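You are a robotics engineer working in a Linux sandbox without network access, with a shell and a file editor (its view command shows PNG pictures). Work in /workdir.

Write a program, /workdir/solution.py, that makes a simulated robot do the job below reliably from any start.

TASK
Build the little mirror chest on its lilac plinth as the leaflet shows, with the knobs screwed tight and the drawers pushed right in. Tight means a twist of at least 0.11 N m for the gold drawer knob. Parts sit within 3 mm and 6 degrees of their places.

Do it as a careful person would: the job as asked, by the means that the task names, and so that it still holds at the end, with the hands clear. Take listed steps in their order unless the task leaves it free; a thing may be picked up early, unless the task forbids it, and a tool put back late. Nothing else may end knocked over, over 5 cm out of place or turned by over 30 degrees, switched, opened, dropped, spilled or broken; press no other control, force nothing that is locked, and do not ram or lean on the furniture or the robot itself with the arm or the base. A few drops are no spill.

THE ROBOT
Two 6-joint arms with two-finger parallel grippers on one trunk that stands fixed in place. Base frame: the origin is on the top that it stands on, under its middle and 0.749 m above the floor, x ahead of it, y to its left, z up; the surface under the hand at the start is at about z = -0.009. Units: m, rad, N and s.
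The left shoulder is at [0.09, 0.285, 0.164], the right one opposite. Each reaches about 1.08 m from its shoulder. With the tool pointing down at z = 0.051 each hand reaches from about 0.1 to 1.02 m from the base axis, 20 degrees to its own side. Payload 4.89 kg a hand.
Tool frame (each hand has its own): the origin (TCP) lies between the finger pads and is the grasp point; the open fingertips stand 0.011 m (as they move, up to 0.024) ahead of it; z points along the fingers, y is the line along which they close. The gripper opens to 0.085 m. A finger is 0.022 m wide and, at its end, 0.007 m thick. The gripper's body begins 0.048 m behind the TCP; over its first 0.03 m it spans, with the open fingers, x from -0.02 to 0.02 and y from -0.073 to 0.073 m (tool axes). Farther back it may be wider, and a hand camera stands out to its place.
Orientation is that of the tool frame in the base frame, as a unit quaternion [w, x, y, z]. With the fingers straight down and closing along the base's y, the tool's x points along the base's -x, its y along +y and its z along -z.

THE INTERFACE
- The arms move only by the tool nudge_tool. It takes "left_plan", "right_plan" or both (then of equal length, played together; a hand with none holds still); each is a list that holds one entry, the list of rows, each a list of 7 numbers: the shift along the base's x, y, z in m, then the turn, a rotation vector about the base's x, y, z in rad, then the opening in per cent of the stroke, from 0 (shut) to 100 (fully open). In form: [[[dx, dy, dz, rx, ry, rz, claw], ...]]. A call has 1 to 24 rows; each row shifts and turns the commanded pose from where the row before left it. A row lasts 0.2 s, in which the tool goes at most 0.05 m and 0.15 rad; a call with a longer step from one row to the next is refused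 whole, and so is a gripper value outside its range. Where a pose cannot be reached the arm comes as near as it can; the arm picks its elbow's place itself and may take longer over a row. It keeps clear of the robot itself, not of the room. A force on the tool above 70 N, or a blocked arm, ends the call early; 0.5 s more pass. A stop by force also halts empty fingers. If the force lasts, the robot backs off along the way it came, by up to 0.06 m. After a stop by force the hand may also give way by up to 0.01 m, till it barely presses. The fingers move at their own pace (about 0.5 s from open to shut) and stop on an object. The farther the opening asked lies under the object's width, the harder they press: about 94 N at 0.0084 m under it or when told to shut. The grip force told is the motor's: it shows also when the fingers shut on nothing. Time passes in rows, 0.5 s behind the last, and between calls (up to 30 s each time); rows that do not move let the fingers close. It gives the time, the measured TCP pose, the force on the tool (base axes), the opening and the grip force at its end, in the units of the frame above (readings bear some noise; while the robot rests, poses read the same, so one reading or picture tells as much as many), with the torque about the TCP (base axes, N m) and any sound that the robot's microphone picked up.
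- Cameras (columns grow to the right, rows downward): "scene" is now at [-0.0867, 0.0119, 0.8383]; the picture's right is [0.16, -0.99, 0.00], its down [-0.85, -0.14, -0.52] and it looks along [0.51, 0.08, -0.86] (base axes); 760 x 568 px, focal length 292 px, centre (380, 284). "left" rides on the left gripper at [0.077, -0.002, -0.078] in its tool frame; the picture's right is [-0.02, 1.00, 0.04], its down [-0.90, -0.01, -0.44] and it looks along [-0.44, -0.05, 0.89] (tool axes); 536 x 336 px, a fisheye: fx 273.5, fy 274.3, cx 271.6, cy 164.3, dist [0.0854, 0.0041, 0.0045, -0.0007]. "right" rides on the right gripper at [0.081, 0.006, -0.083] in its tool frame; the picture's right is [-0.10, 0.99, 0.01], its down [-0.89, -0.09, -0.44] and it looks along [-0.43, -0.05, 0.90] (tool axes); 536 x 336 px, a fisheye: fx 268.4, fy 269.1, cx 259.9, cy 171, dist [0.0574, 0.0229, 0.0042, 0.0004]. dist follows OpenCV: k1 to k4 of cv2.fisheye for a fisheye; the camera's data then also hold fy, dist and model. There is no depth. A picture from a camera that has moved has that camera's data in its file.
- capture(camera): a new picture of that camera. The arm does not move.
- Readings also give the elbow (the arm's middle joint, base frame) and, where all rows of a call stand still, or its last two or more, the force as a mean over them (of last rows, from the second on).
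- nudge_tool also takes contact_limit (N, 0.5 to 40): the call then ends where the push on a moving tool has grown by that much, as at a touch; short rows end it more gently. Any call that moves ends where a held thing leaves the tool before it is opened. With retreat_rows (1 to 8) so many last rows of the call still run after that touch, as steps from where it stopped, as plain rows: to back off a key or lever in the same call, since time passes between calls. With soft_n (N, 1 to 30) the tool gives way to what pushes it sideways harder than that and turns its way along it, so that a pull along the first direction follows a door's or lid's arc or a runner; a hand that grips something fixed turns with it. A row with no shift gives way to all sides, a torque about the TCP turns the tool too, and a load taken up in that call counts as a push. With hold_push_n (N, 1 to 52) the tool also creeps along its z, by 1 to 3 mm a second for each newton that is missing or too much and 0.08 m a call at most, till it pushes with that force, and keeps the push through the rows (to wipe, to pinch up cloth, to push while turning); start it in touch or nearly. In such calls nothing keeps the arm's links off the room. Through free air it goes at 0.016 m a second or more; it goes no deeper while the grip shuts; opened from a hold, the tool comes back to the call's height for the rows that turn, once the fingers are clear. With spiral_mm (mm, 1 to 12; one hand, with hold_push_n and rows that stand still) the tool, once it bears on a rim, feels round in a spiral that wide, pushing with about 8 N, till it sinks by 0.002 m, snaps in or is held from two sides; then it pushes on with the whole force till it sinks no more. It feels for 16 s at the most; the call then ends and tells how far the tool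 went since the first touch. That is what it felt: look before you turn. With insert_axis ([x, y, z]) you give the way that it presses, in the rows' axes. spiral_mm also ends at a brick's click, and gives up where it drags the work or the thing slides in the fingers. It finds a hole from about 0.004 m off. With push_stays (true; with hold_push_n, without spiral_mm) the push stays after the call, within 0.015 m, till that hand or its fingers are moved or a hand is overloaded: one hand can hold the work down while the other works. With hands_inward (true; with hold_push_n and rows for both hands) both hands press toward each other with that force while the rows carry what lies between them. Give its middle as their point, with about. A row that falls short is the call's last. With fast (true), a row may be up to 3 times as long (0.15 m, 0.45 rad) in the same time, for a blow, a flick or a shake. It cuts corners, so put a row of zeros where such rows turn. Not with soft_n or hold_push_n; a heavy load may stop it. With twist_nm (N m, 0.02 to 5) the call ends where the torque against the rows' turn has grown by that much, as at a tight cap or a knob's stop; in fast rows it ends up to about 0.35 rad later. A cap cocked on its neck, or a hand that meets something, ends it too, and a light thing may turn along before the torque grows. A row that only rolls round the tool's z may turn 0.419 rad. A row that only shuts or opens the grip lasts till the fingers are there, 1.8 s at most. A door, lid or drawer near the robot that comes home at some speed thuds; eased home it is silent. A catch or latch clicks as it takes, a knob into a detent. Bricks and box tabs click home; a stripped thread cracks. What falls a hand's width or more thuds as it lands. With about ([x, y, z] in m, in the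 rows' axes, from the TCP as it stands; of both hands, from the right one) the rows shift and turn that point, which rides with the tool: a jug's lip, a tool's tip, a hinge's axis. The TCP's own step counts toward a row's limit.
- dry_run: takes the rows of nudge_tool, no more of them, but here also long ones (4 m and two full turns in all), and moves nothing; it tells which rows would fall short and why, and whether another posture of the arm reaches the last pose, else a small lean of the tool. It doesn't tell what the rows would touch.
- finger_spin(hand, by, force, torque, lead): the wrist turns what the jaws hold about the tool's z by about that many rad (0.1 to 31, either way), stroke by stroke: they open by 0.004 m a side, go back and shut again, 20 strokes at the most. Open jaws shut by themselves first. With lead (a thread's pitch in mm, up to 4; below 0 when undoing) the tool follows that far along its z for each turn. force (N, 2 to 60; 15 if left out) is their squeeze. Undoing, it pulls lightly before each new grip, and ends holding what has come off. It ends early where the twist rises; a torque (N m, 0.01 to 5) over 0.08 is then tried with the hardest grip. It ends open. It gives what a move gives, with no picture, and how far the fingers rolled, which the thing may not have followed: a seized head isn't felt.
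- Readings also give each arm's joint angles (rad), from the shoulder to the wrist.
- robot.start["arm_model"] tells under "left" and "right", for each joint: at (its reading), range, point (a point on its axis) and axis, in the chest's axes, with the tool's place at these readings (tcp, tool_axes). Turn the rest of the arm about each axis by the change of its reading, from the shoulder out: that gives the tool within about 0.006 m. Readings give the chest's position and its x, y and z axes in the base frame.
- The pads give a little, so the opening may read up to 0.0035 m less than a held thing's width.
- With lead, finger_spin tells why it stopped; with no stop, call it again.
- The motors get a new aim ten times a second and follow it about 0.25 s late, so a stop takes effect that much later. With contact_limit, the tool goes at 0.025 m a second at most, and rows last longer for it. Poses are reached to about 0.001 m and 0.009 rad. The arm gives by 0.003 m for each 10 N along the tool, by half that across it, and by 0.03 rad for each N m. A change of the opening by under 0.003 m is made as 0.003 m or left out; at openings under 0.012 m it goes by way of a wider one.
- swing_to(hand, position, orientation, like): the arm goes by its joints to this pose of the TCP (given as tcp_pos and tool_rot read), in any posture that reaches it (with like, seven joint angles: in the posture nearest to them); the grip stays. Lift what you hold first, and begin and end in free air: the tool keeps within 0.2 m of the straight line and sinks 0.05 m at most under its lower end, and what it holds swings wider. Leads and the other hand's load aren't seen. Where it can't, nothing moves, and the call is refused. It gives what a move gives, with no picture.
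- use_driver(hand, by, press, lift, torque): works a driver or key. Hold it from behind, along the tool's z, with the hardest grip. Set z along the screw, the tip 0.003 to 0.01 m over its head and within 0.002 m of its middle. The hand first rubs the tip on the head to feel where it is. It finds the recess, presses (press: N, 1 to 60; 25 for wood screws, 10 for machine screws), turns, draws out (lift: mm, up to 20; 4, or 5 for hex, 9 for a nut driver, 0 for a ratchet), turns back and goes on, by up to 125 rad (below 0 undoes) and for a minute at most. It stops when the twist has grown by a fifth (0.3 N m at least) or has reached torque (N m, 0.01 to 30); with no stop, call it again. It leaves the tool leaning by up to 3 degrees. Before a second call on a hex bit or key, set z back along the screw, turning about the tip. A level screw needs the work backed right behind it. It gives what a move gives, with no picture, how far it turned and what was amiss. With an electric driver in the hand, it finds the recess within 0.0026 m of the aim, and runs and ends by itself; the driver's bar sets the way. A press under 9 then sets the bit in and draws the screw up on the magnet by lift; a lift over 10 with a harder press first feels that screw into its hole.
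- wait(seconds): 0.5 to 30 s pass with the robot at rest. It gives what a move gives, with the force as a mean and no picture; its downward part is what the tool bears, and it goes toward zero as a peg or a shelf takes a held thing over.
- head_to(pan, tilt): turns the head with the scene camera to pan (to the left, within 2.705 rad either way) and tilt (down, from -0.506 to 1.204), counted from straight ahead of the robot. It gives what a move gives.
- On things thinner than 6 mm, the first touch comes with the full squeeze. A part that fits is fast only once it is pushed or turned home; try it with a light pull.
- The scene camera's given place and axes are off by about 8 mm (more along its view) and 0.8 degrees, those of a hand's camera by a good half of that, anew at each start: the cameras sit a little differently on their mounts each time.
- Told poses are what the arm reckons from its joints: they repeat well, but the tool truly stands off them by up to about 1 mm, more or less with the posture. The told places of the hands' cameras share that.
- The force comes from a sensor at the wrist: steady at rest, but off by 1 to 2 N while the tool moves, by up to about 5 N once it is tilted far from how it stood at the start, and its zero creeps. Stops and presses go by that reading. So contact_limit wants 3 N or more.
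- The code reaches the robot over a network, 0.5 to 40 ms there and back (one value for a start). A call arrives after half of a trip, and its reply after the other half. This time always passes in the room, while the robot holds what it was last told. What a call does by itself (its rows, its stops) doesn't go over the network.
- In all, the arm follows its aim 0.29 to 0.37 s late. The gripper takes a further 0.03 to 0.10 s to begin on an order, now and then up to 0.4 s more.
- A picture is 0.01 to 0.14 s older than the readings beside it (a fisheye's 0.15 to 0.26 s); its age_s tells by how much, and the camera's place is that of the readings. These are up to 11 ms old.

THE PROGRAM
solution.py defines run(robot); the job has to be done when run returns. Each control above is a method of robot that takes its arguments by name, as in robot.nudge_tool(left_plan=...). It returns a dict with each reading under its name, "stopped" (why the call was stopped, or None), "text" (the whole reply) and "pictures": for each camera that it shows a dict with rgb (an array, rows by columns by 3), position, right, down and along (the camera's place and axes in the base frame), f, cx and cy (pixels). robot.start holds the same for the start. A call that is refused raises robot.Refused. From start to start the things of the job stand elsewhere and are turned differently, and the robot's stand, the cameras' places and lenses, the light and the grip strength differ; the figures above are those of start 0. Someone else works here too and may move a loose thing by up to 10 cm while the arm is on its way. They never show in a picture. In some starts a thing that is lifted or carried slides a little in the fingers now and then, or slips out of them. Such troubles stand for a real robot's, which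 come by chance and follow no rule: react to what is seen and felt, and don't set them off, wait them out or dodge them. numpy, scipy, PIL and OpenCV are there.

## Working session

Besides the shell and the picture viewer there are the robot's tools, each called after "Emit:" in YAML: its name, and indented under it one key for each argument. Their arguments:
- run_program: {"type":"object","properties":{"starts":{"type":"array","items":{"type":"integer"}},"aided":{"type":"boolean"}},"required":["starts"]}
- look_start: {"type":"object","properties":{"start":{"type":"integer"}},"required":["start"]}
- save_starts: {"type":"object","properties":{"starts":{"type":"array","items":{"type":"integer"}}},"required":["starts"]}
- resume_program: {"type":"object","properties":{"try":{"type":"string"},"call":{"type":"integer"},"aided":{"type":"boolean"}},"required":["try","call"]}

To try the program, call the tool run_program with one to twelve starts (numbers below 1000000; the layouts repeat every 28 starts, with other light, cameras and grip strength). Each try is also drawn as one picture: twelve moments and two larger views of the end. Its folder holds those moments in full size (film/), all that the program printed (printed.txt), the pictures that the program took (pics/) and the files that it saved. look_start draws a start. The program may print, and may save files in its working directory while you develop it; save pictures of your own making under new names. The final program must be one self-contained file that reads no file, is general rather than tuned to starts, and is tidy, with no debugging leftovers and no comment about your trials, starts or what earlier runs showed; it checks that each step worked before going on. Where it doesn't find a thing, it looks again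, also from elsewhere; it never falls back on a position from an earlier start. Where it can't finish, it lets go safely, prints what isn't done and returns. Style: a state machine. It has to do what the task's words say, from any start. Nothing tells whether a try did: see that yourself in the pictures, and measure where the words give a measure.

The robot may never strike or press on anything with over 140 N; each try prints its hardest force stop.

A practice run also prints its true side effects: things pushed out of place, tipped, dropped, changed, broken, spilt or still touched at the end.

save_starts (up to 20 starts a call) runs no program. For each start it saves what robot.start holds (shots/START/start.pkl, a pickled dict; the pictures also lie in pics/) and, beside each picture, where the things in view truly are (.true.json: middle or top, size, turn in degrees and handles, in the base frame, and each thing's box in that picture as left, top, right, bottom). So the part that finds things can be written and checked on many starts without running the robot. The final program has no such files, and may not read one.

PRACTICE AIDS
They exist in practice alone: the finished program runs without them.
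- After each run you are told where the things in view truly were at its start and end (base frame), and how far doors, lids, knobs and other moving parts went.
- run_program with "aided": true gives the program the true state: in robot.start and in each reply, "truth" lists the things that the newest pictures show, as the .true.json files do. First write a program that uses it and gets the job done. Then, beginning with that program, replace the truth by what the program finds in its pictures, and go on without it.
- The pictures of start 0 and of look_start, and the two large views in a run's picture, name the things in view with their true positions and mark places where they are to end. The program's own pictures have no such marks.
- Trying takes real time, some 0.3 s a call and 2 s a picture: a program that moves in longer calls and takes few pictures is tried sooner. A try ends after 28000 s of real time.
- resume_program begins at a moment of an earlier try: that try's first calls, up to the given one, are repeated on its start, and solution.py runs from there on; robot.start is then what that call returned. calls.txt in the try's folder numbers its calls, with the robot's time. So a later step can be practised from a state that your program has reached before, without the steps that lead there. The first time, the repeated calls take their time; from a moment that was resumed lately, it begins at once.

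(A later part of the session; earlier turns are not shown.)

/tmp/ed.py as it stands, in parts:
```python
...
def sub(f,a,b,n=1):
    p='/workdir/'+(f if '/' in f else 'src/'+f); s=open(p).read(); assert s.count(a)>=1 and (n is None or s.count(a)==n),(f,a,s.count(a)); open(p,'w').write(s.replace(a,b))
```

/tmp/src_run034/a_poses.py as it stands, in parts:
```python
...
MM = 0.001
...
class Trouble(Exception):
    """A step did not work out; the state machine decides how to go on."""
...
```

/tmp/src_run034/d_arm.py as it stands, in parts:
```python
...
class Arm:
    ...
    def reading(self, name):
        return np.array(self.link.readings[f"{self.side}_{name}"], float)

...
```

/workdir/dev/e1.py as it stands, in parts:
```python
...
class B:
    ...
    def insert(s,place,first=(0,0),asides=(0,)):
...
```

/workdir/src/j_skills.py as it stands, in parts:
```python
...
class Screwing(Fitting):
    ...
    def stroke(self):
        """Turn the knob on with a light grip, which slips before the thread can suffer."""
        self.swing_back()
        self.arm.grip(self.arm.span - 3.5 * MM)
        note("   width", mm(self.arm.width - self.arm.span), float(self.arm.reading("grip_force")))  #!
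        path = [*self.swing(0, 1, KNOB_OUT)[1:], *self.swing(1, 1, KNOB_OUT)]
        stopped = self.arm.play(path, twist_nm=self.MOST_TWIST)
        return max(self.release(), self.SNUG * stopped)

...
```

```bash
cd /workdir && grep -h "   width" runs/036_*/log.txt | awk '{print $4}' | sort -n | uniq -c | head -20; cat dev/ed.py; sed -n 1,200p dev/fake.py | head -150
```

```text
      2 -0.2
import re
def sub(f,a,b,n=1):
    p='/workdir/'+(f if '/' in f else 'src/'+f); s=open(p).read(); assert s.count(a)>=1 and (n is None or s.count(a)==n),(f,a,s.count(a)); open(p,'w').write(s.replace(a,b))
"""Kinematic stand-in for the robot: python3 dev/fake.py START..."""
import os; os.environ['OMP_NUM_THREADS']='1'
import pickle,json,sys,glob,runpy,os,numpy as np
from scipy.spatial.transform import Rotation
def truth_of(s):
    T=[]
    for f in sorted(glob.glob(f'/workdir/shots/{s}/pics/*.true.json'))[::-1]:
        for t in json.load(open(f))['things']:
            if not any(t['name']==u['name'] and t['centre']==u['centre'] for u in T): T.append(t)
    return T
class Fake:
    class Refused(Exception): pass
    def __init__(s,start,G):
        s.start=pickle.load(open(f'/workdir/shots/{start}/start.pkl','rb')); s.start['truth']=truth_of(start); s.r=dict(s.start); s.G=G; s.calls=0; s.pics=0
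        s.L={h:G['Linkage'](s.start['arm_model'][h],s.start['chest position']) for h in('left','right')}
    def out(s): s.calls+=1; return {k:v for k,v in s.r.items() if k not in('pictures','arm_model')}
    def nudge_tool(s,**k):
        for h in s.L:
            for row in k.get(h+'_plan',[[]])[0]:
                assert len(k[h+'_plan'][0])<=24 and np.linalg.norm(row[:3])<=.05 and np.linalg.norm(row[3:6])<=.15,row
                s.r[h+'_tcp_pos']=np.array(s.r[h+'_tcp_pos'])+row[:3]; R=Rotation.from_rotvec(row[3:6])*Rotation.from_quat(np.roll(s.r[h+'_tool_rot'],-1)); s.r[h+'_tool_rot']=np.roll(R.as_quat(),1)
                q,m=s.L[h].solve(s.G['pose'](s.r[h+'_tcp_pos'],R.as_matrix())[None]); q=np.insert(q[0],2,0)
                assert m[0]>-.05 and np.abs(q-s.r[h+'_joint angles']).max()<.8,(m,q)
                s.r[h+'_joint angles']=q; s.r[h+'_grip_width']=max(row[6]*.000853,min(s.floor(h),s.r[h+'_grip_width'])); s.r[h+'_wrist_force']=[0,0,k.get('hold_push_n',0)]; s.r['time']+=.2
        s.r['time']+=.5; return s.out()
    def wait(s,seconds): s.r['time']+=seconds; return s.out()
    def head_to(s,**k): return s.out()
    def capture(s,camera): s.pics+=1; return dict(pictures={camera:s.start['pictures'][camera]},stopped=None)
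def stubs(G,f,start):
    from types import SimpleNamespace as N
    g=N(**G); T=truth_of(start); t=[t for t in T if 'plinth' in t['name']][0]; sc=t['size'][0]/.21
    things=[g.Thing(g.PLINTH,g.true_pose(t),sc)]+[g.Part(g.KINDS[n],g.true_pose(t),sc) for t in T for k,n in g.TRUE.items() if k in t['name']]
    by={p.kind.name:p for p in things[1:]}; lw=by['long wall']; side=np.sign(lw.to_own(by['short wall'].middle)[1]); W,P=g.RACKS
    things+=[g.Thing(W,lw.at(0,side*54.7,-5)@g.turned(g.EZ*np.pi*(side<0)),sc),g.Thing(P,by['pane'].at(0,0,-5),sc)]
    rng=np.random.default_rng(int(start))
    while sum(t.shape is g.KNOB for t in things)<3:
        k=g.Part(g.KINDS['knob'],g.pose((rng.uniform(.2,.42),rng.uniform(-.3,0),things[0].pose[2,3])),sc)
        if not g.overlaps(k,things,-.035): things.append(k)
    def sightings(models,views,desk,*a):
        return [(1.,t.placed(t.pose)) for t in things if t.shape is models[0].shape and not g.overlaps(t,[o for o in desk.things if o.shape is t.shape],0)]
    G.update(sightings=sightings,fit=lambda *a,**k:np.ones(50),edge_support=lambda *a:np.ones(50),colour_share=lambda *a:1.,calibrate=lambda p,v:setattr(p,'pose',things[0].pose) or np.zeros(len(v)),likely_spots=lambda *a:[(1,things[0].pose)],best_views=lambda t,v,*a:v[:1],seen_share=lambda *a:1.,groove_support=lambda *a:1.,rating=lambda *a:1.)
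    room=G['find_room']; e=g.Eyes(g.Link(f),[g.Arm(g.Link(f),s) for s in g.SIDES]); v=e.view('scene'); G['find_room']=lambda view,h:room(v,h)
    def floor(h):
        j=G['_S']['b'].job
        return j.span if j and j.arm.side==h and G['_S'].get('state') in('FETCH','DELIVER','RECOVER') else 0
    f.floor=floor; n=[0]
    def wrench(s): n[0]+=1; return np.r_[0,n[0]*2.,n[0]*2.,0,0,.3*(s.arm.opening<s.arm.span)]
    g.Screwing.wrench=wrench; g.Eyes.look=G['_look']
if __name__=='__main__':
    import time,traceback
    for st in sys.argv[1:]:
        d=f'/workdir/runs/fake{st}'; os.system(f'rm -rf {d}; mkdir -p {d}'); os.chdir(d); G={}; exec(compile(open('/workdir/solution.py').read(),'/workdir/solution.py','exec'),G); t0=time.time()
        f=Fake(st,G)
        try: stubs(G,f,st); G['run'](f)
        except Exception: print(traceback.format_exc(-3))
        print('start',st,'t',round(f.r['time']),'calls',f.calls,'pics',f.pics,'cpu',round(time.time()-t0))
```

```bash
cd /workdir && grep -h "   width" runs/036_*/log.txt | head; cat src/d_arm.py
```

```text
 1923 #1088    width -0.2 16.5
 1932 #1092    width -0.2 15.9


# ------------------------------------------------------------------ the arms

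class Linkage:
    """Closed-form kinematics of an arm in its elbow-up posture; the left one is a mirror image."""

    JOINTS = [0, 1, 3, 4, 5, 6]
    RADII = np.array([0.075] * 3 + [0.065] * 2 + [0.055] * 7 + [0.065] * 3 + [0.045] * 8 + [0.055] * 9)
    UPPER, LOWER, WRIST = slice(0, 15), slice(15, 23), slice(23, None)
    WRIST_HOUSING = 0.066

    def __init__(self, model, chest):
        points = np.array(model["point"])[self.JOINTS]
        axes = np.array(model["axis"])[self.JOINTS]
        self.low, self.high = np.array(model["range"])[self.JOINTS].T
        self.base = points[0] + chest
        self.mirror = np.array([1, np.sign(axes[0, 2]), 1])
        self.shoulder, self.elbow, _, self.offset = (points[1:5] - points[0]) @ axes[1] * self.mirror[1]
        self.upper, self.lower = norm(np.cross(np.diff(points[1:4], axis=0), axes[1]))
        self.wrist = abs((points[5] - points[4]) @ axes[4])
        self.hand = abs((model["tcp"] - points[4]) @ axes[5])

    def solve(self, tools):
        """The joint angles for each tool pose, and how far they keep from limits and singularities."""
        x, z = tools[:, :3, 0] * self.mirror, tools[:, :3, 2] * self.mirror
        centre = (tools[:, :3, 3] - self.base) * self.mirror - self.hand * z
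        aside = np.arcsin(np.clip(self.offset / norm(centre[:, :2]), 0, 1))
        pan = np.arctan2(centre[:, 1], centre[:, 0]) - aside
        out, across = heading(pan), heading(pan + np.pi / 2)
        link = unit(np.cross(z, across))
        end = centre - self.wrist * link
        u, v = dot(end, out), end[:, 2]
        cosine = (u * u + v * v - self.upper ** 2 - self.lower ** 2) / (2 * self.upper * self.lower)
        bend = np.arccos(np.clip(cosine, -1, 1))
        lift = np.arctan2(u, v) - np.arctan2(self.lower * np.sin(bend), self.upper + self.lower * cosine)
        pitch = lift + bend + np.arctan2(link[:, 2], dot(link, out))
        yaw = np.arccos(np.clip(dot(z, across), -1, 1))
        roll = np.arctan2(-dot(x, np.cross(z, link)), -dot(x, link))
        joints = np.stack([pan, lift, bend, pitch, yaw, roll], 1)
        margins = np.c_[joints - self.low, self.high - joints, bend - 0.4, yaw - 0.4, 2.74 - yaw, 0.85 - aside]
        return joints, margins.min(1) - 0.05

    def place(self, joints):
        """The tool pose and the middles of the spheres that cover the arm, for each set of angles."""
        pan, lift, bend, pitch, yaw, roll = joints.T[..., None]
        out, across = heading(pan[:, 0]), heading(pan[:, 0] + np.pi / 2)
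        elbow = self.upper * (np.sin(lift) * out + np.cos(lift) * EZ)
        end = elbow + self.lower * (np.sin(lift + bend) * out + np.cos(lift + bend) * EZ)
        link = np.cos(lift + bend - pitch) * out - np.sin(lift + bend - pitch) * EZ
        z = np.cos(yaw) * across + np.sin(yaw) * np.cross(across, link)
        x = -np.cos(roll) * link - np.sin(roll) * np.cross(z, link)
        knee = end + self.offset * across
        centre = knee + self.wrist * link
        spheres = ([0 * out - height * EZ for height in (0.12, 0.06, 0)]
                   + [share * self.shoulder * across for share in (0.5, 1)]
                   + [self.shoulder * across + k / 8 * elbow for k in range(1, 8)]
                   + [elbow + share * self.shoulder * across for share in (1, 0.5, 0.1)]
                   + [elbow + self.elbow * across + k / 9 * (end - elbow) for k in range(1, 9)]
                   + [end + share * self.offset * across for share in (0, 0.5)]
                   + [knee + share * self.wrist * link for share in (-0.15, 0.4)]
                   + [centre + length * z for length in (-0.015, 0.01, 0.035, 0.06, 0.085)])
        x, z, tcp = x * self.mirror, z * self.mirror, (centre + self.hand * z) * self.mirror
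        tools = pose(tcp + self.base, np.stack([x, np.cross(z, x), z], -1))
        return tools, np.stack(spheres, 1) * self.mirror + self.base

    def spheres(self, tools):
        return self.place(self.solve(np.reshape(tools, (-1, 4, 4)))[0])[1]

    def sweep(self, start, goal):
        """The tool poses, a row apart, on the straight way in joint space from start to goal."""
        (a, b), _ = self.solve(np.array([start, goal]))
        shares = np.linspace(0, 1, 60)
        fine = self.place(a + shares[:, None] * (b - a))[0]
        lengths, angles = apart(fine[:-1], fine[1:])
        rows = np.r_[0, np.cumsum(np.maximum(lengths / Arm.ROW_LENGTH, angles / Arm.ROW_ANGLE))]
        shares = np.interp(np.linspace(0, rows[-1], int(rows[-1]) + 2)[1:-1], rows, shares)
        return np.array([*self.place(a + shares[:, None] * (b - a))[0], goal])


class Link:
    """The robot's controls, with the newest readings kept."""

    def __init__(self, robot):
        self.robot, self.readings = robot, dict(robot.start)

    def call(self, control, **arguments):
        try:
            reply = getattr(self.robot, control)(**arguments)
        except self.robot.Refused as refusal:
            raise Trouble(f"{control} was refused: {refusal}") from refusal
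        self.readings.update(reply)
        return reply


class Arm:
    """One arm with its gripper. The aim is the commanded pose, the tool the measured one.

    The load is the part in the fingers, the hold its pose in the tool frame and the span its width.
    """

    ROW_LENGTH, ROW_ANGLE, ROWS = 0.044, 0.135, 24
    STROKE = 0.0853
    RESOLUTION = np.array([MM] * 3 + [0.5 * DEG] * 3)

    def __init__(self, link, side):
        self.link, self.side = link, side
        self.linkage = Linkage(link.readings["arm_model"][side], link.readings["chest position"])
        self.aim, self.opening = self.tool, self.STROKE
        self.load, self.hold, self.span = None, None, 0.0
        self.busy = self.snagged = False

    def reading(self, name):
        return np.array(self.link.readings[f"{self.side}_{name}"], float)

    @property
    def tool(self):
        return pose(self.reading("tcp_pos"), Rotation.from_quat(np.roll(self.reading("tool_rot"), -1)).as_matrix())

    @property
    def force(self):
        return self.reading("wrist_force")

    @property
    def width(self):
        return float(self.reading("grip_width"))

    @property
    def joints(self):
        return self.reading("joint angles")[Linkage.JOINTS]

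    @property
    def spheres(self):
        return self.linkage.place(self.joints[None])[1][0]

    @property
    def hand(self):
        return hand_at(self.tool, self.width)

    @property
    def lost_load(self):
        return bool(self.load) and self.width < self.span - 2.5 * MM

    def play(self, path, **options):
        """Command the poses of the path, one a row. Tells whether the robot stopped early."""
        path = np.array(path)
        claw = float(np.clip(100 * self.opening / self.STROKE, 0, 100))
        stopped = False
        for first in range(0, len(path), self.ROWS):
            poses = np.array([self.aim, *path[first:first + self.ROWS]])
            rows = [[*row, claw] for row in step_between(poses[:-1], poses[1:]).tolist()]
            stopped = bool(self.link.call("nudge_tool", **{f"{self.side}_plan": [rows]}, **options)["stopped"])
            self.aim = self.tool if stopped or "hold_push_n" in options else poses[-1]
            if self.load:
                self.load.pose = self.tool @ self.hold
            if self.lost_load:
                raise Trouble(f"the {self.load.kind.name} slipped out of the fingers")
            if stopped:
                break
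            distance, angle = apart(self.aim, self.tool)
            if distance > 0.025 or angle > 0.1:
                self.aim = self.tool
                raise Trouble(f"the {self.side} arm fell short of its aim")
        return stopped

    def follow(self, path):
        """Go along a path through free air."""
        if self.play(path):
            raise Trouble(f"the {self.side} arm was stopped on its way: {self.link.readings['stopped']}")

    def journey(self, path):
        """Follow a planned route, and keep in mind if that fails."""
        self.snagged = True
        self.follow(path)
        self.snagged = False

    def line(self, start, goal, pace=1.0):
        distance, angle = apart(start, goal)
        return between(start, goal, 1 + int(max(distance / self.ROW_LENGTH, angle / self.ROW_ANGLE) / pace))

    def glide(self, goal, pace=1.0, **options):
        """Go straight to the goal. Tells whether the robot stopped early."""
        return self.play(self.line(self.aim, goal, pace), **options)

    def rest(self, rows=2):
        self.follow([self.aim] * rows)

    def nudge(self, step):
        """Shift and turn the tool by six numbers."""
        self.follow([pose(step[:3]) @ turned(step[3:], self.aim[:3, 3]) @ self.aim] * 2)

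    def settle(self, goal):
        self.arrive(self.line(self.aim, goal))

    def arrive(self, path):
        """Follow a path through free air, and come as near to its end as the motors' resolution allows."""
        goal = path[-1]
        self.follow([*path, goal])
        for _ in range(2):
            self.aim = self.tool
            error = step_between(self.aim, goal) / self.RESOLUTION
            if np.abs(error).max() < 0.65:
                break
            self.nudge(np.round(error) * self.RESOLUTION)
        self.aim = self.tool
        if apart(self.aim, goal)[0] > 4 * MM:
            raise Trouble(f"the {self.side} arm did not arrive")

    def grip(self, opening):
        before, self.opening = self.opening, min(opening, self.STROKE)
        if self.play([self.aim]):
            self.opening = before
            self.play([self.aim])
            raise Trouble(f"the {self.side} fingers met something")
```

```bash
cd /workdir && python3 - <<'E'
import sys; sys.path.insert(0,'dev')
from ed import sub
sub('j_skills.py','''float(self.arm.reading("grip_force")))  #!
''','''float(self.arm.reading("grip_force")))  #!
        if self.arm.width < self.arm.span - 2.7 * MM:
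            raise Trouble("the knob is not between the fingers")
''')
E
(bash dev/fakes.sh $(seq 0 10) 39 $(seq 12 27) > /tmp/fakes.txt 2>&1 &) ; sleep 2; cat src/a_poses.py src/c_parts.py
```

```text
"""Build the little mirror chest in the order of its leaflet.

The parts are found by colour and outline and located by fitting their edges in
the pictures of the hand cameras. Grasps and paths are planned against a model
of the desk. A state machine fetches, fits and checks one part after the other.
"""
import contextlib
import copy
import enum
import functools
import heapq
import itertools
from collections import namedtuple

import cv2
import numpy as np
from scipy import ndimage, spatial
from scipy.sparse import csgraph
from scipy.spatial.transform import Rotation

MM = 0.001
DEG = np.pi / 180
EX, EY, EZ = np.eye(3)
SIDES = ("left", "right")
CORNERS = np.array(list(itertools.product((-1, 1), repeat=3)))


class Trouble(Exception):
    """A step did not work out; the state machine decides how to go on."""


# ------------------------------------------------------------------ poses (4 x 4, often stacked)

def norm(v):
    return np.linalg.norm(v, axis=-1)


def dot(a, b):
    return (a * b).sum(-1)


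def unit(v):
    v = np.asarray(v, float)
    return v / np.maximum(norm(v), 1e-12)[..., None]


def heading(angle):
    """The level direction at that angle from the x axis."""
    return np.stack([np.cos(angle), np.sin(angle), np.zeros_like(angle, float)], -1)


def pose(position=(0, 0, 0), axes=np.eye(3)):
    position, axes = np.asarray(position, float), np.asarray(axes, float)
    T = np.zeros(np.broadcast_shapes(position.shape[:-1], axes.shape[:-2]) + (4, 4))
    T[..., :3, :3], T[..., :3, 3], T[..., 3, 3] = axes, position, 1
    return T


def facing(position, y, z):
    """The pose whose z axis is z and whose y axis is as near to y as may be."""
    z = unit(z)
    x = unit(np.cross(y, z))
    return pose(position, np.stack(np.broadcast_arrays(x, np.cross(z, x), z), -1))


def turned(vector, about=(0, 0, 0)):
    """A turn by a rotation vector about a point."""
    axes = Rotation.from_rotvec(vector).as_matrix()
    about = np.asarray(about, float)
    return pose(about - axes @ about, axes)


def moved(step):
    """The pose that a shift and a rotation vector (six numbers) stand for."""
    step = np.asarray(step, float)
    return pose(step[..., :3], Rotation.from_rotvec(step[..., 3:]).as_matrix())


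def step_between(a, b):
    """The shift and the rotation vector, in the outer axes, that lead from pose a to pose b."""
    turn = Rotation.from_matrix(b[..., :3, :3] @ np.swapaxes(a[..., :3, :3], -1, -2))
    return np.concatenate([b[..., :3, 3] - a[..., :3, 3], turn.as_rotvec()], -1)


def apart(a, b):
    """The distance and the angle between two poses."""
    step = step_between(a, b)
    return norm(step[..., :3]), norm(step[..., 3:])


def between(a, b, count):
    """Evenly spaced poses on the straight way from a (left out) to b."""
    steps = np.arange(1, count + 1)[:, None] / count * step_between(a, b)
    return pose(a[:3, 3] + steps[:, :3], moved(steps)[:, :3, :3] @ a[:3, :3])


def scaled(T, scale):
    return pose(T[:3, 3] * scale, T[:3, :3])


def levelled(T, height):
    """The nearest upright pose at that height."""
    return facing((*T[:2, 3], height), T[:3, 1], EZ)


def inverse(T):
    return np.linalg.inv(T)


def apply(T, points):
    if T.ndim == 2:
        return np.asarray(points) @ T[:3, :3].T + T[:3, 3]
    return points @ np.swapaxes(T[:, :3, :3], 1, 2) + T[:, None, :3, 3]


# ------------------------------------------------------------------ the kit, in mm at scale 1

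WALL_XS, BAY_XS, POST_XS = (-94.5, -31.5, 31.5, 94.5), (-63, 0, 63), (-56, 56)


def slots(z):
    return [box("hole", 197, (33.5, 41.5), z)] + [box("hole", (x - 4, x + 4), (-40.5, 30.5), z) for x in WALL_XS]


PLINTH = Shape([box("lilac", 209.7, 93.7, (3.2, 16)), *slots((9, 16))])
LONG_WALL = Shape([box("white", 196, 7, (0, 57))], rounding=1.3 * MM)
SHORT_WALL = Shape([box("white", 7, 70, (0, 57))], 2 * MM, 1.3 * MM)
TOP = Shape([box("lilac", 209.7, 93.8, (0, 8)), box("lilac", 143.8, (8.1, 31.9), (8, 26)), *slots((0, 4))]
            + [box("hole", (x - 5.45, x + 5.45), (14.55, 25.45), (13, 26)) for x in POST_XS])
DRAWER = Shape([box("wood", 53, (-22, 19), (0, 71)), box("white", 54, 44, (66, 72)),
                disc("steel", 5, (72, 80)), box("hole", 47, (-19, 19), (3, 66))], 2 * MM, 0.4 * MM)
KNOB = Shape([disc("gold", 20.3, (7, 17.8)), disc("gold", 14.7, (0, 7))], 1.5 * MM, 1.5 * MM, 0.75)
POST = Shape([box("white", 16, 16, (12, 84)), box("hole", (2, 8), 6.2, (12, 84)),
              box("wood", (-6, 1), 7, (84, 91)), box("wood", 10, 10, (0, 12))], 2 * MM, 0.5 * MM)
PANE = Shape([box("mirror", 107, 5, (0, 71))], rounding=0.6 * MM, clarity=0.9)
RAIL = Shape([box("lilac", 140, 18, (0, 16)), box("pink", 30, 8, (16, 41.6))], rounding=0.5 * MM)

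Kind = namedtuple("Kind", "name shape twins grips tips depth short", defaults=[0.0])
Kind.__doc__ = """A sort of part.

twins: the turns after which it is the same; tips: its points that enter the seat first;
depth: how far they go in; short: how far before its place the hand has to let go.
"""
Grip = namedtuple("Grip", "site width depth tilt cost")
TILTS = (0, 15, -15, 30, -30, 45, -45)


def grips(site, closing, width, depth, tilts=TILTS, flips=(1, -1), pointing=-EZ, cost=0.0):
    """Ways to pinch a part at a site, with the fingers reaching that deep past it (all in mm).

    The fingers point as given, turned about the closing line by each of the tilts (degrees).
    """
    return [Grip(facing(np.array(site) * MM, flip * closing, turned(closing * tilt * DEG)[:3, :3] @ pointing),
                 width * MM, depth * MM, tilt * DEG, cost + abs(tilt - tilts[0]) / 15)
            for tilt in tilts for flip in flips]


def twins(shape, *axes, steps=2):
    return [pose()] + [turned(axis * 2 * np.pi * k / steps, shape.middle) for axis in axes for k in range(1, steps)]


def tips(xs, ys):
    return np.array(list(itertools.product(xs, ys, [0]))) * MM


KINDS = {kind.name: kind for kind in (
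    Kind("top", TOP, twins(TOP), grips((0, 20, 26), EY, 24, 15, TILTS[:5]),
         np.vstack([tips(WALL_XS, (-40, 30)), tips((-98, 98), [37.5])]), 4 * MM),
    Kind("long wall", LONG_WALL, twins(LONG_WALL, EX, EY, EZ), grips((0, 0, 57), EY, 7, 28),
         tips((-98, 98), [0]), 7 * MM),
    Kind("short wall", SHORT_WALL, twins(SHORT_WALL, EX, EY, EZ), grips((0, 0, 57), EX, 7, 28),
         tips([0], (-35, 35)), 7 * MM),
    Kind("drawer", DRAWER, twins(DRAWER),
         grips((0, 0, 69), -EX, 54, 16, (45, 35, 55, 25, 65)) + grips((0, 0, 69), EX, 54, 16, TILTS[:3])
         + grips((0, 0, 69), EY, 44, 12, TILTS[:3]),
         tips((-26.5, 26.5), [0]), 74 * MM, 28 * MM),
    Kind("pane", PANE, twins(PANE, EX, EY, EZ), grips((0, 0, 71), EY, 5, 28),
         tips((-53.5, 53.5), [0]), 72 * MM),
    Kind("rail", RAIL, twins(RAIL, EZ), grips((0, 0, 16), EY, 18, 13, TILTS[:5]),
         tips((-58.5, 58.5), [0]), 7 * MM),
    Kind("post", POST, twins(POST), grips((0, 0, 84), EY, 16, 28) + grips((0, 0, 84), EX, 16, 28),
         tips((-5, 5), (-5, 5)), 12 * MM),
    Kind("knob", KNOB, twins(KNOB, EZ, steps=12),
         grips((0, 0, 18), EX, 21, 15.3, (55, 45), [1]) + grips((0, 0, 18), EX, 21, 15, [0], [1]),
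         tips([0], [0]), 8 * MM, 5 * MM))}
DRAWER_PUSHES = grips((0, -14, 72), -EX, 31, 0, (45, 35, 55))
KNOB_TURNING = (grips((0, 0, 11.3), EX, 21, 8.6, [45], cost=3) + grips((0, 10, 13), EX, 21, 18, TILTS[:3], pointing=-EY, cost=4)
                + grips((0, 0, 2.5), EX, 21, 13.8, (45, 35, 0), pointing=EZ, cost=3))
QUARTER_TURNS = pose(axes=Rotation.create_group("O").as_matrix())


class Part(Thing):
    """A part of the kit."""

    def __init__(self, kind, where, scale):
        super().__init__(kind.shape, where, scale)
        self.kind, self.examined = kind, False

    @property
    def twins(self):
        return np.array([scaled(twin, self.scale) for twin in self.kind.twins])

    @property
    def look_alikes(self):
        """The moves that leave the part's main block about as it is, less those that are like another."""
        if self.shape is KNOB:
            lying = np.array(spins((0, 0, 0), 12)) @ turned(EX * 74 * DEG)
            return [pose(), *pose(self.middle) @ [pose(), turned(EX * np.pi), *lying] @ inverse(self.at(0, 0, 9))]
        half, turns = self.shape.halves[0], [pose()]
        for turn in QUARTER_TURNS:
            if (np.abs(turn[:3, :3] @ half) < 1.35 * half).all() and all(apart(turn, other @ self.twins)[1].min() > 0.1 for other in turns):
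                turns.append(turn)
        centre = self.at(*self.shape.middles[0] / MM)
        return centre @ turns @ inverse(centre)

    @property
    def upright(self):
        return (self.pose @ self.twins)[:, 2, 2].max() > np.cos(5 * DEG)

    @property
    def ups(self):
        """The part's own directions that may point up, less those that are like another."""
        ups = []
        for up in (EZ, EX, EY, -EX, -EY, -EZ):
            if all((self.twins[:, :3, :3] @ up @ other).max() < 0.9 for other in ups):
                ups.append(up)
        return ups

    @property
    def rests(self):
        """The poses in which the part can lie at height zero, the upright one first."""
        turns = [inverse(facing((0, 0, 0), np.roll(up, -1), up)) for up in self.ups]
        return [pose(-EZ * apply(turn, self.shape.cover)[:, 2].min() * self.scale) @ turn for turn in turns]

    @property
    def releases(self):
        """The poses in which the part can be let go: its rests, but the fingertips stand out below a knob's side."""
        return [pose(EZ * 6 * MM * (self.shape is KNOB and abs(rest[2, 2]) < 0.5)) @ rest for rest in self.rests]

    @property
    def all_grips(self):
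        """The grips with which the part can be fitted, and dearer ones on its main block from every side."""
        if self.shape is KNOB:
            return self.kind.grips + KNOB_TURNING
        middle, half, found = self.shape.middles[0] / MM, self.shape.halves[0] / MM, list(self.kind.grips)
        for up, closing in itertools.product(self.ups, np.eye(3)):
            height, width = 2 * half @ np.abs(up), 2 * half @ closing
            if not up @ closing and width < 75:
                for aside, depth in itertools.product((0, -0.6, 0.6), {min(height - 1.3, most) for most in (13, 24)}):
                    site = middle + half * (up + aside * np.cross(up, closing))
                    found += grips(site, closing, width, depth, (0, 30, -30, 45, -45, 58, -58), pointing=-up,
                                   cost=3 + abs(aside) * norm(half) / 25)
        return found

    def can_rest(self, rest, grip):
        """Whether the hand points down and clears the desk when it holds the part so in that pose."""
        tools = rest @ self.twins @ self.tool_for(grip)
        tools = tools[tools[:, 2, 2] < -0.3]
        return (apply(tools, hand_points(grip.width * self.scale))[..., 2].min(1) > MM).any()

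    def tool_for(self, grip):
        """The tool's pose in the part's frame."""
        reach = (grip.depth * self.scale - 11 * MM * abs(np.sin(grip.tilt))) / np.cos(grip.tilt)
        return scaled(grip.site, self.scale) @ pose(EZ * (reach - fingertip(grip.width * self.scale)))


def rack_shape(length, width, parts):
    """A board with a slot for the foot of each part."""
    feet = [(x, y, *KINDS[name].shape.solids[-1].high[:2] / MM + 0.7) for name, x, y in parts]
    return Shape([box("wood", length, width, (0, 14))]
                 + [box("hole", (x - dx, x + dx), (y - dy, y + dy), (5, 14)) for x, y, dx, dy in feet])


RACKS = {rack_shape(*size, parts): parts for *size, parts in (
    (230, 150, [("long wall", 0, -54.7)] + [("short wall", x, 27.2) for x in (-84, -28, 28, 84)]),
    (250, 50, [("pane", 0, 0), ("post", -100, 0), ("post", 100, 0)]))}


def full_rack(shape, scale):
    """A rack, followed by the parts that come in it."""
    rack = Thing(shape, pose(), scale)
    return [rack] + [Part(KINDS[name], rack.at(x, y, 5), scale) for name, x, y in RACKS[shape]]


NOT_TIGHT = "is not tight"


class Place:
    """Where a part belongs, in the plinth's frame. It goes in against its own z axis.

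    A knob's place has that of its drawer as its host.
    """

    def __init__(self, kind, position, y=EY, z=EZ):
        self.kind, self.pose = KINDS[kind], facing(np.array(position) * MM, y, z)
        self.part, self.host, self.fault, self.tries = None, None, None, 0


class Chest:
    """The plinth and the places on it, in the order of the leaflet."""

    def __init__(self, plinth):
        self.plinth = plinth
        self.places = [Place("long wall", (0, 37.5, 9)),
                       *(Place("short wall", (x, -5, 9)) for x in WALL_XS),
                       Place("top", (0, 0, 62)),
                       *(Place("drawer", (x, 34, 38), EZ, -EY) for x in BAY_XS),
                       *(Place("knob", (x, -38, 38), EZ, -EY) for x in BAY_XS),
                       *(Place("post", (x, 20, 76), -np.sign(x) * EY) for x in POST_XS),
                       Place("pane", (0, 20, 88)),
                       Place("rail", (0, 20, 160))]
        for knob, drawer in zip(self.named("knob"), self.named("drawer")):
            knob.host = drawer

    @property
    def scale(self):
        return self.plinth.scale

    @property
    def things(self):
        return [self.plinth] + [place.part for place in self.places if place.part]

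    @property
    def open(self):
        return [place for place in self.places if not place.part]

    def named(self, name):
        return [place for place in self.places if place.kind.name == name]

    def goal(self, place):
        return self.plinth.pose @ scaled(place.pose, self.scale)

    def standing_out(self, place):
        return (inverse(self.goal(place)) @ place.part.pose)[2, 3]

    def model(self, place):
        """A part as it is to sit in its place."""
        return Part(place.kind, self.goal(place), self.scale)

    def mouths(self, place):
        """The points where a part's tips enter, and the things that these lie on."""
        points = apply(scaled(place.pose, self.scale), (place.kind.tips + EZ * place.kind.depth) * self.scale)
        frames = [pose()] + [scaled(other.pose, self.scale) for other in self.places if other.part]
        things = self.things
        nearest = np.argmin([thing.gap(apply(self.plinth.pose, points), 1.0) for thing in things], 0)
        return (np.array([apply(things[k].pose @ inverse(frames[k]), point) for k, point in zip(nearest, points)]),
                [things[k] for k in set(nearest)])
```

```bash
cd /workdir && cat src/i_lookout.py
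```

```text
# ------------------------------------------------------------------ looking

class Lookout:
    """Moves the cameras about and keeps the model of the desk and the chest up to date."""

    REGION = np.array([[-0.06, -0.52], [0.74, 0.62]])
    STATIONS = np.array([(0.25, -0.37, 0), (0.44, -0.41, 0), (0.6, -0.32, 0), (0.42, -0.16, 0), (0.29, -0.02, 0), (0.13, -0.13, 0)])
    # distance, roll, tilt, lean, right, down
    CALIBRATION = ((0.24, -145, 0, 0, 0, 5), (0.24, -85, 30, 180, -20, 10), (0.24, -15, 35, -90, 0, 0),
                   (0.22, -15, 40, 180, 0, 15), (0.24, 30, 35, 90, 10, 15), (0.21, 65, 0, 0, -15, 15),
                   (0.24, 120, 0, 0, 0, 0))

    def __init__(self, link, desk):
        self.link, self.desk, self.eyes = link, desk, Eyes(link, desk.arms)
        self.scene, self.chest, self.gaps, self.searches = None, None, [], 0

    @property
    def loose(self):
        """The parts that are neither in the chest nor in a hand."""
        taken = self.chest.things + [arm.load for arm in self.desk.arms]
        return [thing for thing in self.desk.things if isinstance(thing, Part) and thing not in taken]

    def missing(self, kind):
        return len(self.chest.named(kind.name)) - sum(thing.shape is kind.shape for thing in self.desk.things)

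    @property
    def lacking(self):
        return [kind for kind in KINDS.values() if self.missing(kind)]

    def forget(self, thing):
        """Drop a thing that is not where it was, and note where to look for it."""
        note("forget", getattr(getattr(thing, "kind", 0), "name", "rack"), mm(thing.middle, 0))  #!
        self.desk.things.remove(thing)
        self.gaps.append(thing.middle * [1, 1, 0])
        for place in self.chest.places:
            if place.part is thing:
                place.part = None

    # ---- taking pictures

    def safe(self, arm, tools, hands=(None,)):
        """Those of the poses that are clear, also of these other hands, once raised above unknown things."""
        load = arm.load and arm.load.placed(arm.hold)
        tools = np.array([self.desk.lifted(tool, 0.012, arm.width, load) for tool in tools])
        for hand in hands:
            tools = tools[self.desk.clearance(arm, tools, arm.width if load else arm.STROKE, load, hand) > 0.015]
        return tools

    def viewpoints(self, arm, point, offset, hands=(None,)):
        """The safe poses in which the hand's camera looks at the point from that offset, easiest first."""
        tools = facing(point + offset, heading(np.arange(8) * np.pi / 4), -offset) @ inverse(self.eyes.mounts[arm])
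        strain = norm(arm.linkage.solve(tools)[0] - arm.joints) + 3 * tools[:, 2, 2]
        return self.safe(arm, tools[np.argsort(strain)], hands)

    def look_between_fingers(self, arm):
        if not arm.load and arm.opening < arm.STROKE:
            arm.grip(arm.STROKE)
        return self.eyes.look(arm.side)

    def look_from(self, arm, tools):
        """A view from the first of the poses that the arm can get to, or None."""
        for tool in tools[:3]:
            if self.desk.reach(arm, tool):
                return self.look_between_fingers(arm)
        return None

    def look_at(self, point, offset, arm=None):
        """A view of the point from about that offset, by the given arm if it can, else by the other."""
        arm = arm or min(self.desk.arms, key=lambda arm: norm(point - arm.linkage.base) + bool(arm.load))
        for slant, arm in itertools.product((1, 0.5, 0), (arm, self.desk.other(arm))):
            view = self.look_from(arm, self.viewpoints(arm, point, norm(offset) * unit(offset * [slant, slant, 1])))
            if view:
                return view
        return None

    def look_down(self, point, height, arm=None):
        """A view of a point on the desk, from above or, near the desk's borders, from farther in."""
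        point = np.r_[point[:2], self.desk.height]
        inward = np.r_[(0.28, 0) - point[:2], 0]
        for pull in (0.15, 0.5):
            view = self.look_at(point + pull * inward / 2, EZ * height + pull * inward / 2, arm)
            if view:
                return [view]
        return []

    def look_about(self, point, distance):
        """Views of a point on the desk from above and from all sides."""
        sides = heading(np.arange(4) * np.pi / 2 + self.desk.chance.uniform(0, np.pi))
        views = (self.look_at(np.r_[point[:2], self.desk.height], distance * unit(EZ + 0.6 * side)) for side in (0, *sides))
        return list(filter(None, views))

    def look_round(self, point, sides):
        """Views of a point of the chest from above its front, from each of the sides (-1 to 1)."""
        offsets = [self.chest.plinth.pose[:3, :3] @ unit([0.7 * side, -0.8, 0.9]) * 0.22 for side in sides]
        arm = min(self.desk.arms, key=lambda arm: norm(arm.aim[:3, 3] - point))
        return [view for view in (self.look_at(point, offset, arm) for offset in offsets) if view]

    # ---- the first look round

    def find_plinth(self):
        """Find the room and the plinth, and calibrate the cameras on the plinth."""
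        desk = self.desk
        self.link.call("head_to", pan=desk.chance.uniform(-0.08, 0.08), tilt=1.05)
        self.scene = self.eyes.look("scene")
        desk.set_room(*find_room(self.scene, desk.height))
        lids = likely_spots([self.scene], PLINTH.high[:2], desk.height + 0.01, self.REGION)[:2]
        hints = sorted((lid[:3, 3] for _, lid in lids), key=lambda hint: norm(hint - (0.27, 0.05, 0)))
        for hint in [*hints, *self.STATIONS[::-1], *self.STATIONS * [1, -1, 1]]:
            views, region = self.look_down(hint, 0.3), around(hint, 0.13)
            found = [pair for scale in (0.92, 0.97, 1.02) if views
                     for pair in sightings([Thing(PLINTH, pose(), scale)], views, desk, region, 1, slack(5, 4, 10, 1))]
            score, plinth = max(found, key=lambda pair: pair[0], default=(0, None))
            note("plinth?", mm(hint, 0), [round(pair[0], 2) for pair in found])  #!
            if score > 0.58:
                plinth.pose = levelled(plinth.pose, desk.height)
                self.calibrate_on(plinth)
                desk.things, desk.height = [plinth], plinth.pose[2, 3]
                self.see_room(slack(32, 0.5, 4, 0.3))
                self.chest = Chest(plinth)
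                return
        raise Trouble("the plinth was not found")

    def calibrate_on(self, plinth):
        views = []
        for arm in sorted(self.desk.arms, key=lambda arm: norm(arm.aim[:3, 3] - plinth.middle)):
            for distance, roll, tilt, *rest in self.CALIBRATION:
                tools = [self.eyes.aiming(arm, plinth.middle, distance, roll, tilt * part, *rest)
                         for part in (1, 0.7, 0.4, 0)]
                views += filter(None, [self.look_from(arm, self.safe(arm, tools))])
        errors = calibrate(plinth, views)
        note("cal", r1(errors, 2), round(plinth.scale, 4), mm(plinth.pose[:3, 3]))  #!
        if len(views) < 6 or (errors > 0.5).sum() > 1:
            raise Trouble("the views of the plinth do not agree")

    def see_room(self, *slacks):
        """Find the room anew, with the scene camera's view aligned on what the hands' cameras have found."""
        desk, scene = self.desk, copy.copy(self.scene)
        seen = [thing.placed(thing.pose) for thing in desk.things]
        frame = facing(seen[0].middle, scene.pose[:3, 1], seen[0].middle - scene.eye)
        shares = [share(fit(seen, [scene], (), freedom, frame)) for freedom in slacks]
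        note("room", r1(shares, 2), rel(desk.things[0].pose, seen[0].pose))  #!
        if shares[-1] > 0.5:
            scene.told = desk.things[0].pose @ inverse(seen[0].pose) @ scene.told
            desk.set_room(*find_room(scene, desk.height))

    # ---- searching

    def search(self):
        """Look about where things went missing and then, if the kit is not complete, all over the desk."""
        self.searches += 1
        gaps, self.gaps = self.gaps[:2], []
        for gap in gaps:
            views = self.look_about(gap, 0.3)
            self.take_stock(views)
            for kind in self.lacking:
                self.find_fallen(kind, views, around(gap, 0.17))
        if self.lacking or not gaps:
            shift = self.desk.chance.uniform(-0.04, 0.04, 3) * (len(self.desk.things) > 1)
            views = [view for arm, station in itertools.product(self.desk.arms, self.STATIONS)
                     for view in self.look_down(station * arm.linkage.mirror + shift, 0.34, arm)]
            self.take_stock(views)
            if self.searches == 1 and len(self.desk.things) > 1:
                self.see_room(slack(30, 1.5, 15, 1), slack(5, 2, 25, 3))
            for kind in self.lacking:
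                self.find_parts(kind, views)
            for kind in self.lacking:
                self.find_fallen(kind, views, self.REGION)
        self.gaps = []

    def take_stock(self, views):
        if not views:
            raise Trouble("the desk could not be looked at")
        self.find_chest(views)
        self.notice_gaps(views)
        self.find_racks(views)

    def find_chest(self, views):
        """Find the chest anew if it is not where it was."""
        chest, top = self.chest, self.chest.named("top")[0].part
        things = sorted(chest.things, key=lambda thing: thing is not top)
        near = best_views(things[0], views, self.desk.things)
        if seen_share(things[0], near[0], ()) < 0.7 or self.track_chest(near) > 0.5:
            return
        models = [thing.placed(inverse(chest.plinth.pose) @ thing.pose) for thing in things]
        for score, found in sightings(models, views, self.desk.among([]), self.REGION, 3)[:1]:
            note("chest anew?", score, mm(found.middle, 0))  #!
            if score > 0.5:
                move_all(things, found.pose @ inverse(things[0].pose))

    def notice_gaps(self, views):
        """Forget the things that the views should show well, but don't."""
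        for thing in self.desk.without(self.chest.plinth, *(arm.load for arm in self.desk.arms)).things:
            others, trial = self.desk.without(thing).things, thing.placed(thing.pose)
            near = [view for view in views if norm(view.eye - thing.middle) < 0.42 and seen_share(thing, view, others) > 0.6]
            if near and all(likeness(trial, [view], others) < 0.5 for view in near):
                near = best_views(trial, near, others)
                fit([trial], near, others, slack(3, 3, 1))
                note(" doubt", getattr(getattr(thing, "kind", 0), "name", "rack"), likeness(trial, near, others))  #!
                if likeness(trial, near, others) < 0.38:
                    self.forget(thing)

    def find_racks(self, views):
        desk = self.desk
        for shape in RACKS:
            rack, *parts = full_rack(shape, self.chest.scale)
            known = [thing for thing in desk.things if thing.shape is shape]
            if not known:
                found = sightings([rack, *(part for part in parts if self.missing(part.kind))], views, desk, self.REGION, 3)
                note("racks", [(round(score, 2), mm(thing.middle[:2], 0)) for score, thing in found])  #!
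                known = [thing for score, thing in found[:1] if score > 0.43]
                desk.things += known
            expected = [part.placed(rack.pose @ part.pose) for rack in known for part in parts]
            expected = [part for part in expected if self.missing(part.kind) and not overlaps(part, self.loose, -2 * MM)]
            for part in expected:
                score = pin_down([part], views, desk.things + expected, [slack(2, 16 if part.shape is POST else 1), slack(6, 3, 2, 14)])
                note(" in rack", part.kind.name, score)  #!
                self.admit(part, score, 0.45)

    def find_parts(self, kind, views):
        """Find parts that stand upright on the desk."""
        desk = self.desk
        found = sightings([Part(kind, pose(), self.chest.scale)], views, desk, self.REGION, 3 * self.missing(kind) + 1)
        note("found", kind.name, [(round(score, 2), mm(part.middle[:2], 0)) for score, part in found if score > 0.25])  #!
        for score, part in found:
            if not overlaps(part, desk.things, 3 * MM):
                self.admit(part, score, 0.33)

    def admit(self, part, score, least):
        """Add a sighted part to the known things: at once if it is plain in the first search, else after a closer look."""
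        if self.missing(part.kind) and score > 0.6 and self.searches == 1:
            self.desk.things.append(part)
        elif self.missing(part.kind) and score > least:
            self.confirm(part)

    def find_fallen(self, kind, views, region):
        """Find parts that may lie any way up."""
        desk, model, spots = self.desk, Part(kind, pose(), self.chest.scale), []
        for score, guess in fallen_sightings(model, views, desk, region):
            if score < 0.33 or not self.missing(kind) or len(spots) > 2:
                break
            if all(norm(guess.middle - spot) > 0.03 for spot in spots):
                spots.append(guess.middle)
                self.confirm(guess)

    def confirm(self, guess):
        """Look at a likely part from all sides, and add it to the known things if it is there."""
        desk, views = self.desk, self.look_about(guess.middle, 0.22)
        found = [(rating(guess, views, desk), guess)]
        if found[0][0] < 0.7:
            found += fallen_sightings(guess, views, desk, around(guess.middle, guess.shape.radius + 0.03))
        part = max(found, key=lambda pair: pair[0])[1]
        score = rating(part, views, desk, part.look_alikes)
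        note("confirm", part.kind.name, mm(guess.middle, 0), found[0][0], score, mm(part.middle, 0), r1(part.pose[2, :3], 2))  #!
        if score > 0.55:
            desk.things.append(part)

    # ---- keeping track

    def track_chest(self, views, but=None):
        """Fit the chest as a whole; tells the share of its edges that was seen."""
        plinth, things = self.chest.plinth, self.chest.things
        move_all(things, levelled(plinth.pose, self.desk.height) @ inverse(plinth.pose))
        start, fitted = plinth.pose, [thing for thing in things if thing is not but]
        seen = locate(fitted, views, self.desk.things, [slack(1.5, 0.7), slack(7, 3.5), slack(20, 9)])
        if seen < 0.45:
            move_all(fitted, start @ inverse(plinth.pose))
        move_all(set(things) - set(fitted), plinth.pose @ inverse(start))
        note("  chest", seen, rel(start, plinth.pose))  #!
        return seen

    def see_chest(self, views, but=None):
        if self.track_chest(views, but) < 0.45:
            self.gaps.append(self.chest.plinth.middle)
            raise Trouble("the chest is not where it was")

    def see_part(self, part, views):
        """Fit a part by itself; one that is not there is forgotten."""
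        start = part.pose
        locate([part], views, self.desk.things, [slack(3, 3, 1, 0.7), slack(14, 14, 1, 0.7)])
        support = edge_support([part], views, self.desk.things)
        note("  part", part.kind.name, share(support), len(support), likeness(part, views, self.desk.things), rel(start, part.pose))  #!
        if len(support) < 20:
            part.pose = start
        elif likeness(part, views, self.desk.things) < 0.4:
            self.forget(part)
            raise Trouble(f"the {part.kind.name} is not where it was")

    def find_groove(self, post, arm):
        """Look at one face of an upright post after the other, and turn its model to where the groove shows."""
        turns, others, supports = spins(post.pose[:3, 3], 4), self.desk.without(post).things, []
        for turn in turns:
            trial = post.placed(turn @ post.pose)
            view = self.look_at(post.middle, 0.2 * unit(trial.pose[:3, 0] + 1.3 * EZ), arm) or self.eyes.look(arm.side)
            fit([trial], [view], others, slack(2, 2, 1, 0.7))
            supports.append(groove_support(trial, view, others))
            if supports[-1] > 0.6:
                break
        note("  groove", r1(supports, 2))  #!
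        post.pose, post.examined = turns[np.argmax(supports)] @ post.pose, True

    def look_across(self, arm, point, way):
        """The other hand's view of the arm's load near that point, along the line on which the fingers close.

        That hand keeps clear of the way (poses) that the arm is to go.
        The arms reckon a little differently, so the view is shifted to agree about the chest.
        """
        other, chest, across = self.desk.other(arm), self.chest, unit(arm.tool[:3, 1] * [1, 1, 0])
        across = across * np.copysign(1, across @ (other.linkage.base - point))
        offsets = [0.26 * unit(turned(turn * DEG * EZ)[:3, :3] @ across * side + rise * EZ)
                   for turn, rise in ((0, 0.8), (30, 0.8), (-30, 0.8), (40, 1.3), (-40, 1.3)) for side in (1, -1)]
        hands = [hand_at(tool, arm.width + RELEASE_GAP) for tool in (arm.tool, *way)]
        for tool in (tool for offset in offsets for tool in self.viewpoints(other, point, offset, hands)[:1]):
            if self.desk.withdraw(other, tool):
                view, start = self.look_between_fingers(other), chest.plinth.pose
                self.see_chest([view])
                back = start @ inverse(chest.plinth.pose)
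                move_all(chest.things, back)
                view.told = back @ view.told
                return [view]
        return []

    def see_load(self, arm, views):
        """Find how the part sits in the fingers."""
        arm.load.pose = arm.tool @ arm.hold
        slacks = [np.r_[np.array([shift, 0.6, shift]) * MM, np.array([0.7, turn, 0.7]) * DEG]
                  for shift, turn in ((1.5, 1.5), (6, 6), (12, 18))]
        start = arm.hold  #!
        seen = locate([arm.load], views, self.chest.things, slacks, arm.tool @ pose(EZ * 0.01),
                      enough=0.9 if len(views) > 1 else 0.7)
        note("  load", seen, len(views), rel(pose(), inverse(arm.tool) @ arm.load.pose @ inverse(start)))  #!
        if seen < 0.42:
            raise Trouble(f"the {arm.load.kind.name} has shifted too far in the fingers")
        arm.hold = inverse(arm.tool) @ arm.load.pose
        for view in views:
            view.held = {arm.load: copy.copy(arm.load)}

    def see_drawer(self, drawer, views):
        """Find how far a drawer stands out of its bay, in doubt as far as was thought; tells the share seen."""
        others = self.desk.without(self.chest.plinth, drawer).things
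        outs = np.array([0, -4, 4, 8, 12])
        trials = [drawer.placed(drawer.at(z=out)) for out in outs]
        shares = [share(fit([trial], views, others, slack(2, 1))) for trial in trials]
        best = np.argmax(shares + 0.12 * (outs == 0))
        drawer.pose = trials[best].pose
        return shares[best]

    def is_seated(self, place, views):
        """Whether a placed part is in its seat (a drawer may stand out of it); None if the views don't show it."""
        self.see_chest(views, but=place.part)
        part, model = place.part, self.chest.model(place)
        if len(edge_support([part], views, self.desk.things)) < 20:
            return None
        if place.host:
            part.pose = model.pose @ pose(EZ * self.chest.standing_out(place.host))
        if part.shape is DRAWER:
            seen = self.see_drawer(part, views)
        else:
            seen = locate([part], views, self.desk.things, [slack(1.5, 1, 1.5, 0.7), slack(5, 3, 7, 3)])
        mouths = part.kind.tips + EZ * part.kind.depth
        misses = (part.to_world(mouths) - model.to_world(mouths)) @ model.pose[:3, :3]
        note("  seated?", part.kind.name, len(views), seen, mm(norm(misses[:, :2]).max()), mm(misses[:, 2].max()), rel(model.pose, part.pose))  #!
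        deep = bool(place.host) or misses[:, 2].max() < (0.04 if part.kind.name == "drawer" else 2.4 * MM)
        seated = bool(seen > 0.3 and norm(misses[:, :2]).max() < 4 * MM and deep)
        if seated:
            part.pose = model.pose @ pose(EZ * misses[:, 2].mean() * (part.kind.name == "drawer"))
        return seated
```

```bash
cd /workdir && sleep 570; cat /tmp/fakes.txt | head -40; ls -lt /tmp/f*.txt | head -3
```

```text
-rw-r--r-- 1 agent agent    0 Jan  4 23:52 /tmp/f15.txt
-rw-r--r-- 1 agent agent   61 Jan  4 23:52 /tmp/f12.txt
-rw-r--r-- 1 agent agent    0 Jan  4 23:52 /tmp/f14.txt
```

```bash
cd /workdir && for i in $(seq 57); do pgrep -f fake.py >/dev/null || break; sleep 10; done; cut -c1-170 /tmp/fakes.txt | head -40
```

```text
start 0 t 907 calls 601 pics 146 cpu 56 | DRAG drawer drawer  | 1 The chest is built.;
start 1 t 912 calls 603 pics 145 cpu 59 | DRAG rail drawer  | 1 The chest is built.;
start 2 t 911 calls 588 pics 140 cpu 94 | DRAG knob  | 1 The chest is built.;
start 3 t 948 calls 600 pics 144 cpu 116 | drawer DRAG  | 1 The chest is built.;
start 4 t 890 calls 586 pics 144 cpu 45 | DRAG knob  | 1 The chest is built.;
start 5 t 910 calls 585 pics 140 cpu 77 | DRAG knob  | 1 The chest is built.;
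start 6 t 878 calls 576 pics 138 cpu 40 | DRAG knob  | 1 The chest is built.;
start 7 t 996 calls 640 pics 148 cpu 159 | drawer drawer knob DRAG knob  | 1 The chest is built.;
start 8 t 33 calls 62 pics 15 cpu 3 |  | 5 SURVEY: the desk's edges were not seen;1 Not done: a long wall is not fitted; a short wall is n;
start 9 t 939 calls 608 pics 145 cpu 72 | rail DRAG drawer  | 1 The chest is built.;
start 10 t 949 calls 612 pics 142 cpu 111 | drawer DRAG drawer drawer rail  | 1 The chest is built.;
start 39 t 923 calls 609 pics 145 cpu 69 | knob DRAG knob  | 1 The chest is built.;
start 12 t 919 calls 593 pics 142 cpu 86 | DRAG drawer drawer  | 1 The chest is built.;
start 13 t 915 calls 594 pics 144 cpu 53 | DRAG drawer  | 1 The chest is built.;
start 14 t 1061 calls 675 pics 154 cpu 160 | drawer knob knob DRAG drawer drawer rail  | 1 The chest is built.;
start 15 t 878 calls 584 pics 140 cpu 56 | DRAG knob rail  | 1 The chest is built.;
start 16 t 899 calls 594 pics 144 cpu 45 | DRAG drawer  | 1 The chest is built.;
start 17 t 887 calls 571 pics 140 cpu 46 | DRAG  | 1 The chest is built.;
start 18 t 926 calls 605 pics 144 cpu 51 | DRAG rail drawer  | 1 The chest is built.;
start 19 t 946 calls 608 pics 146 cpu 110 | drawer rail DRAG  | 1 The chest is built.;
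start 20 t 920 calls 609 pics 146 cpu 68 | knob DRAG drawer  | 1 The chest is built.;
start 21 t 973 calls 623 pics 144 cpu 151 | drawer DRAG knob rail  | 1 The chest is built.;
start 22 t 1005 calls 640 pics 147 cpu 100 | drawer rail knob DRAG short  | 1 The chest is built.;
start 23 t 854 calls 572 pics 138 cpu 57 | DRAG drawer  | 1 The chest is built.;
start 24 t 890 calls 573 pics 136 cpu 75 | DRAG rail  | 1 The chest is built.;
start 25 t 894 calls 570 pics 140 cpu 66 | DRAG  | 1 The chest is built.;
start 26 t 911 calls 610 pics 146 cpu 53 | DRAG knob rail  | 1 The chest is built.;
start 27 t 942 calls 606 pics 138 cpu 122 | knob DRAG knob drawer drawer  | 5 CHOOSE: there is no way to fit the rail;1 Not done: a rail is not fitted.;
```

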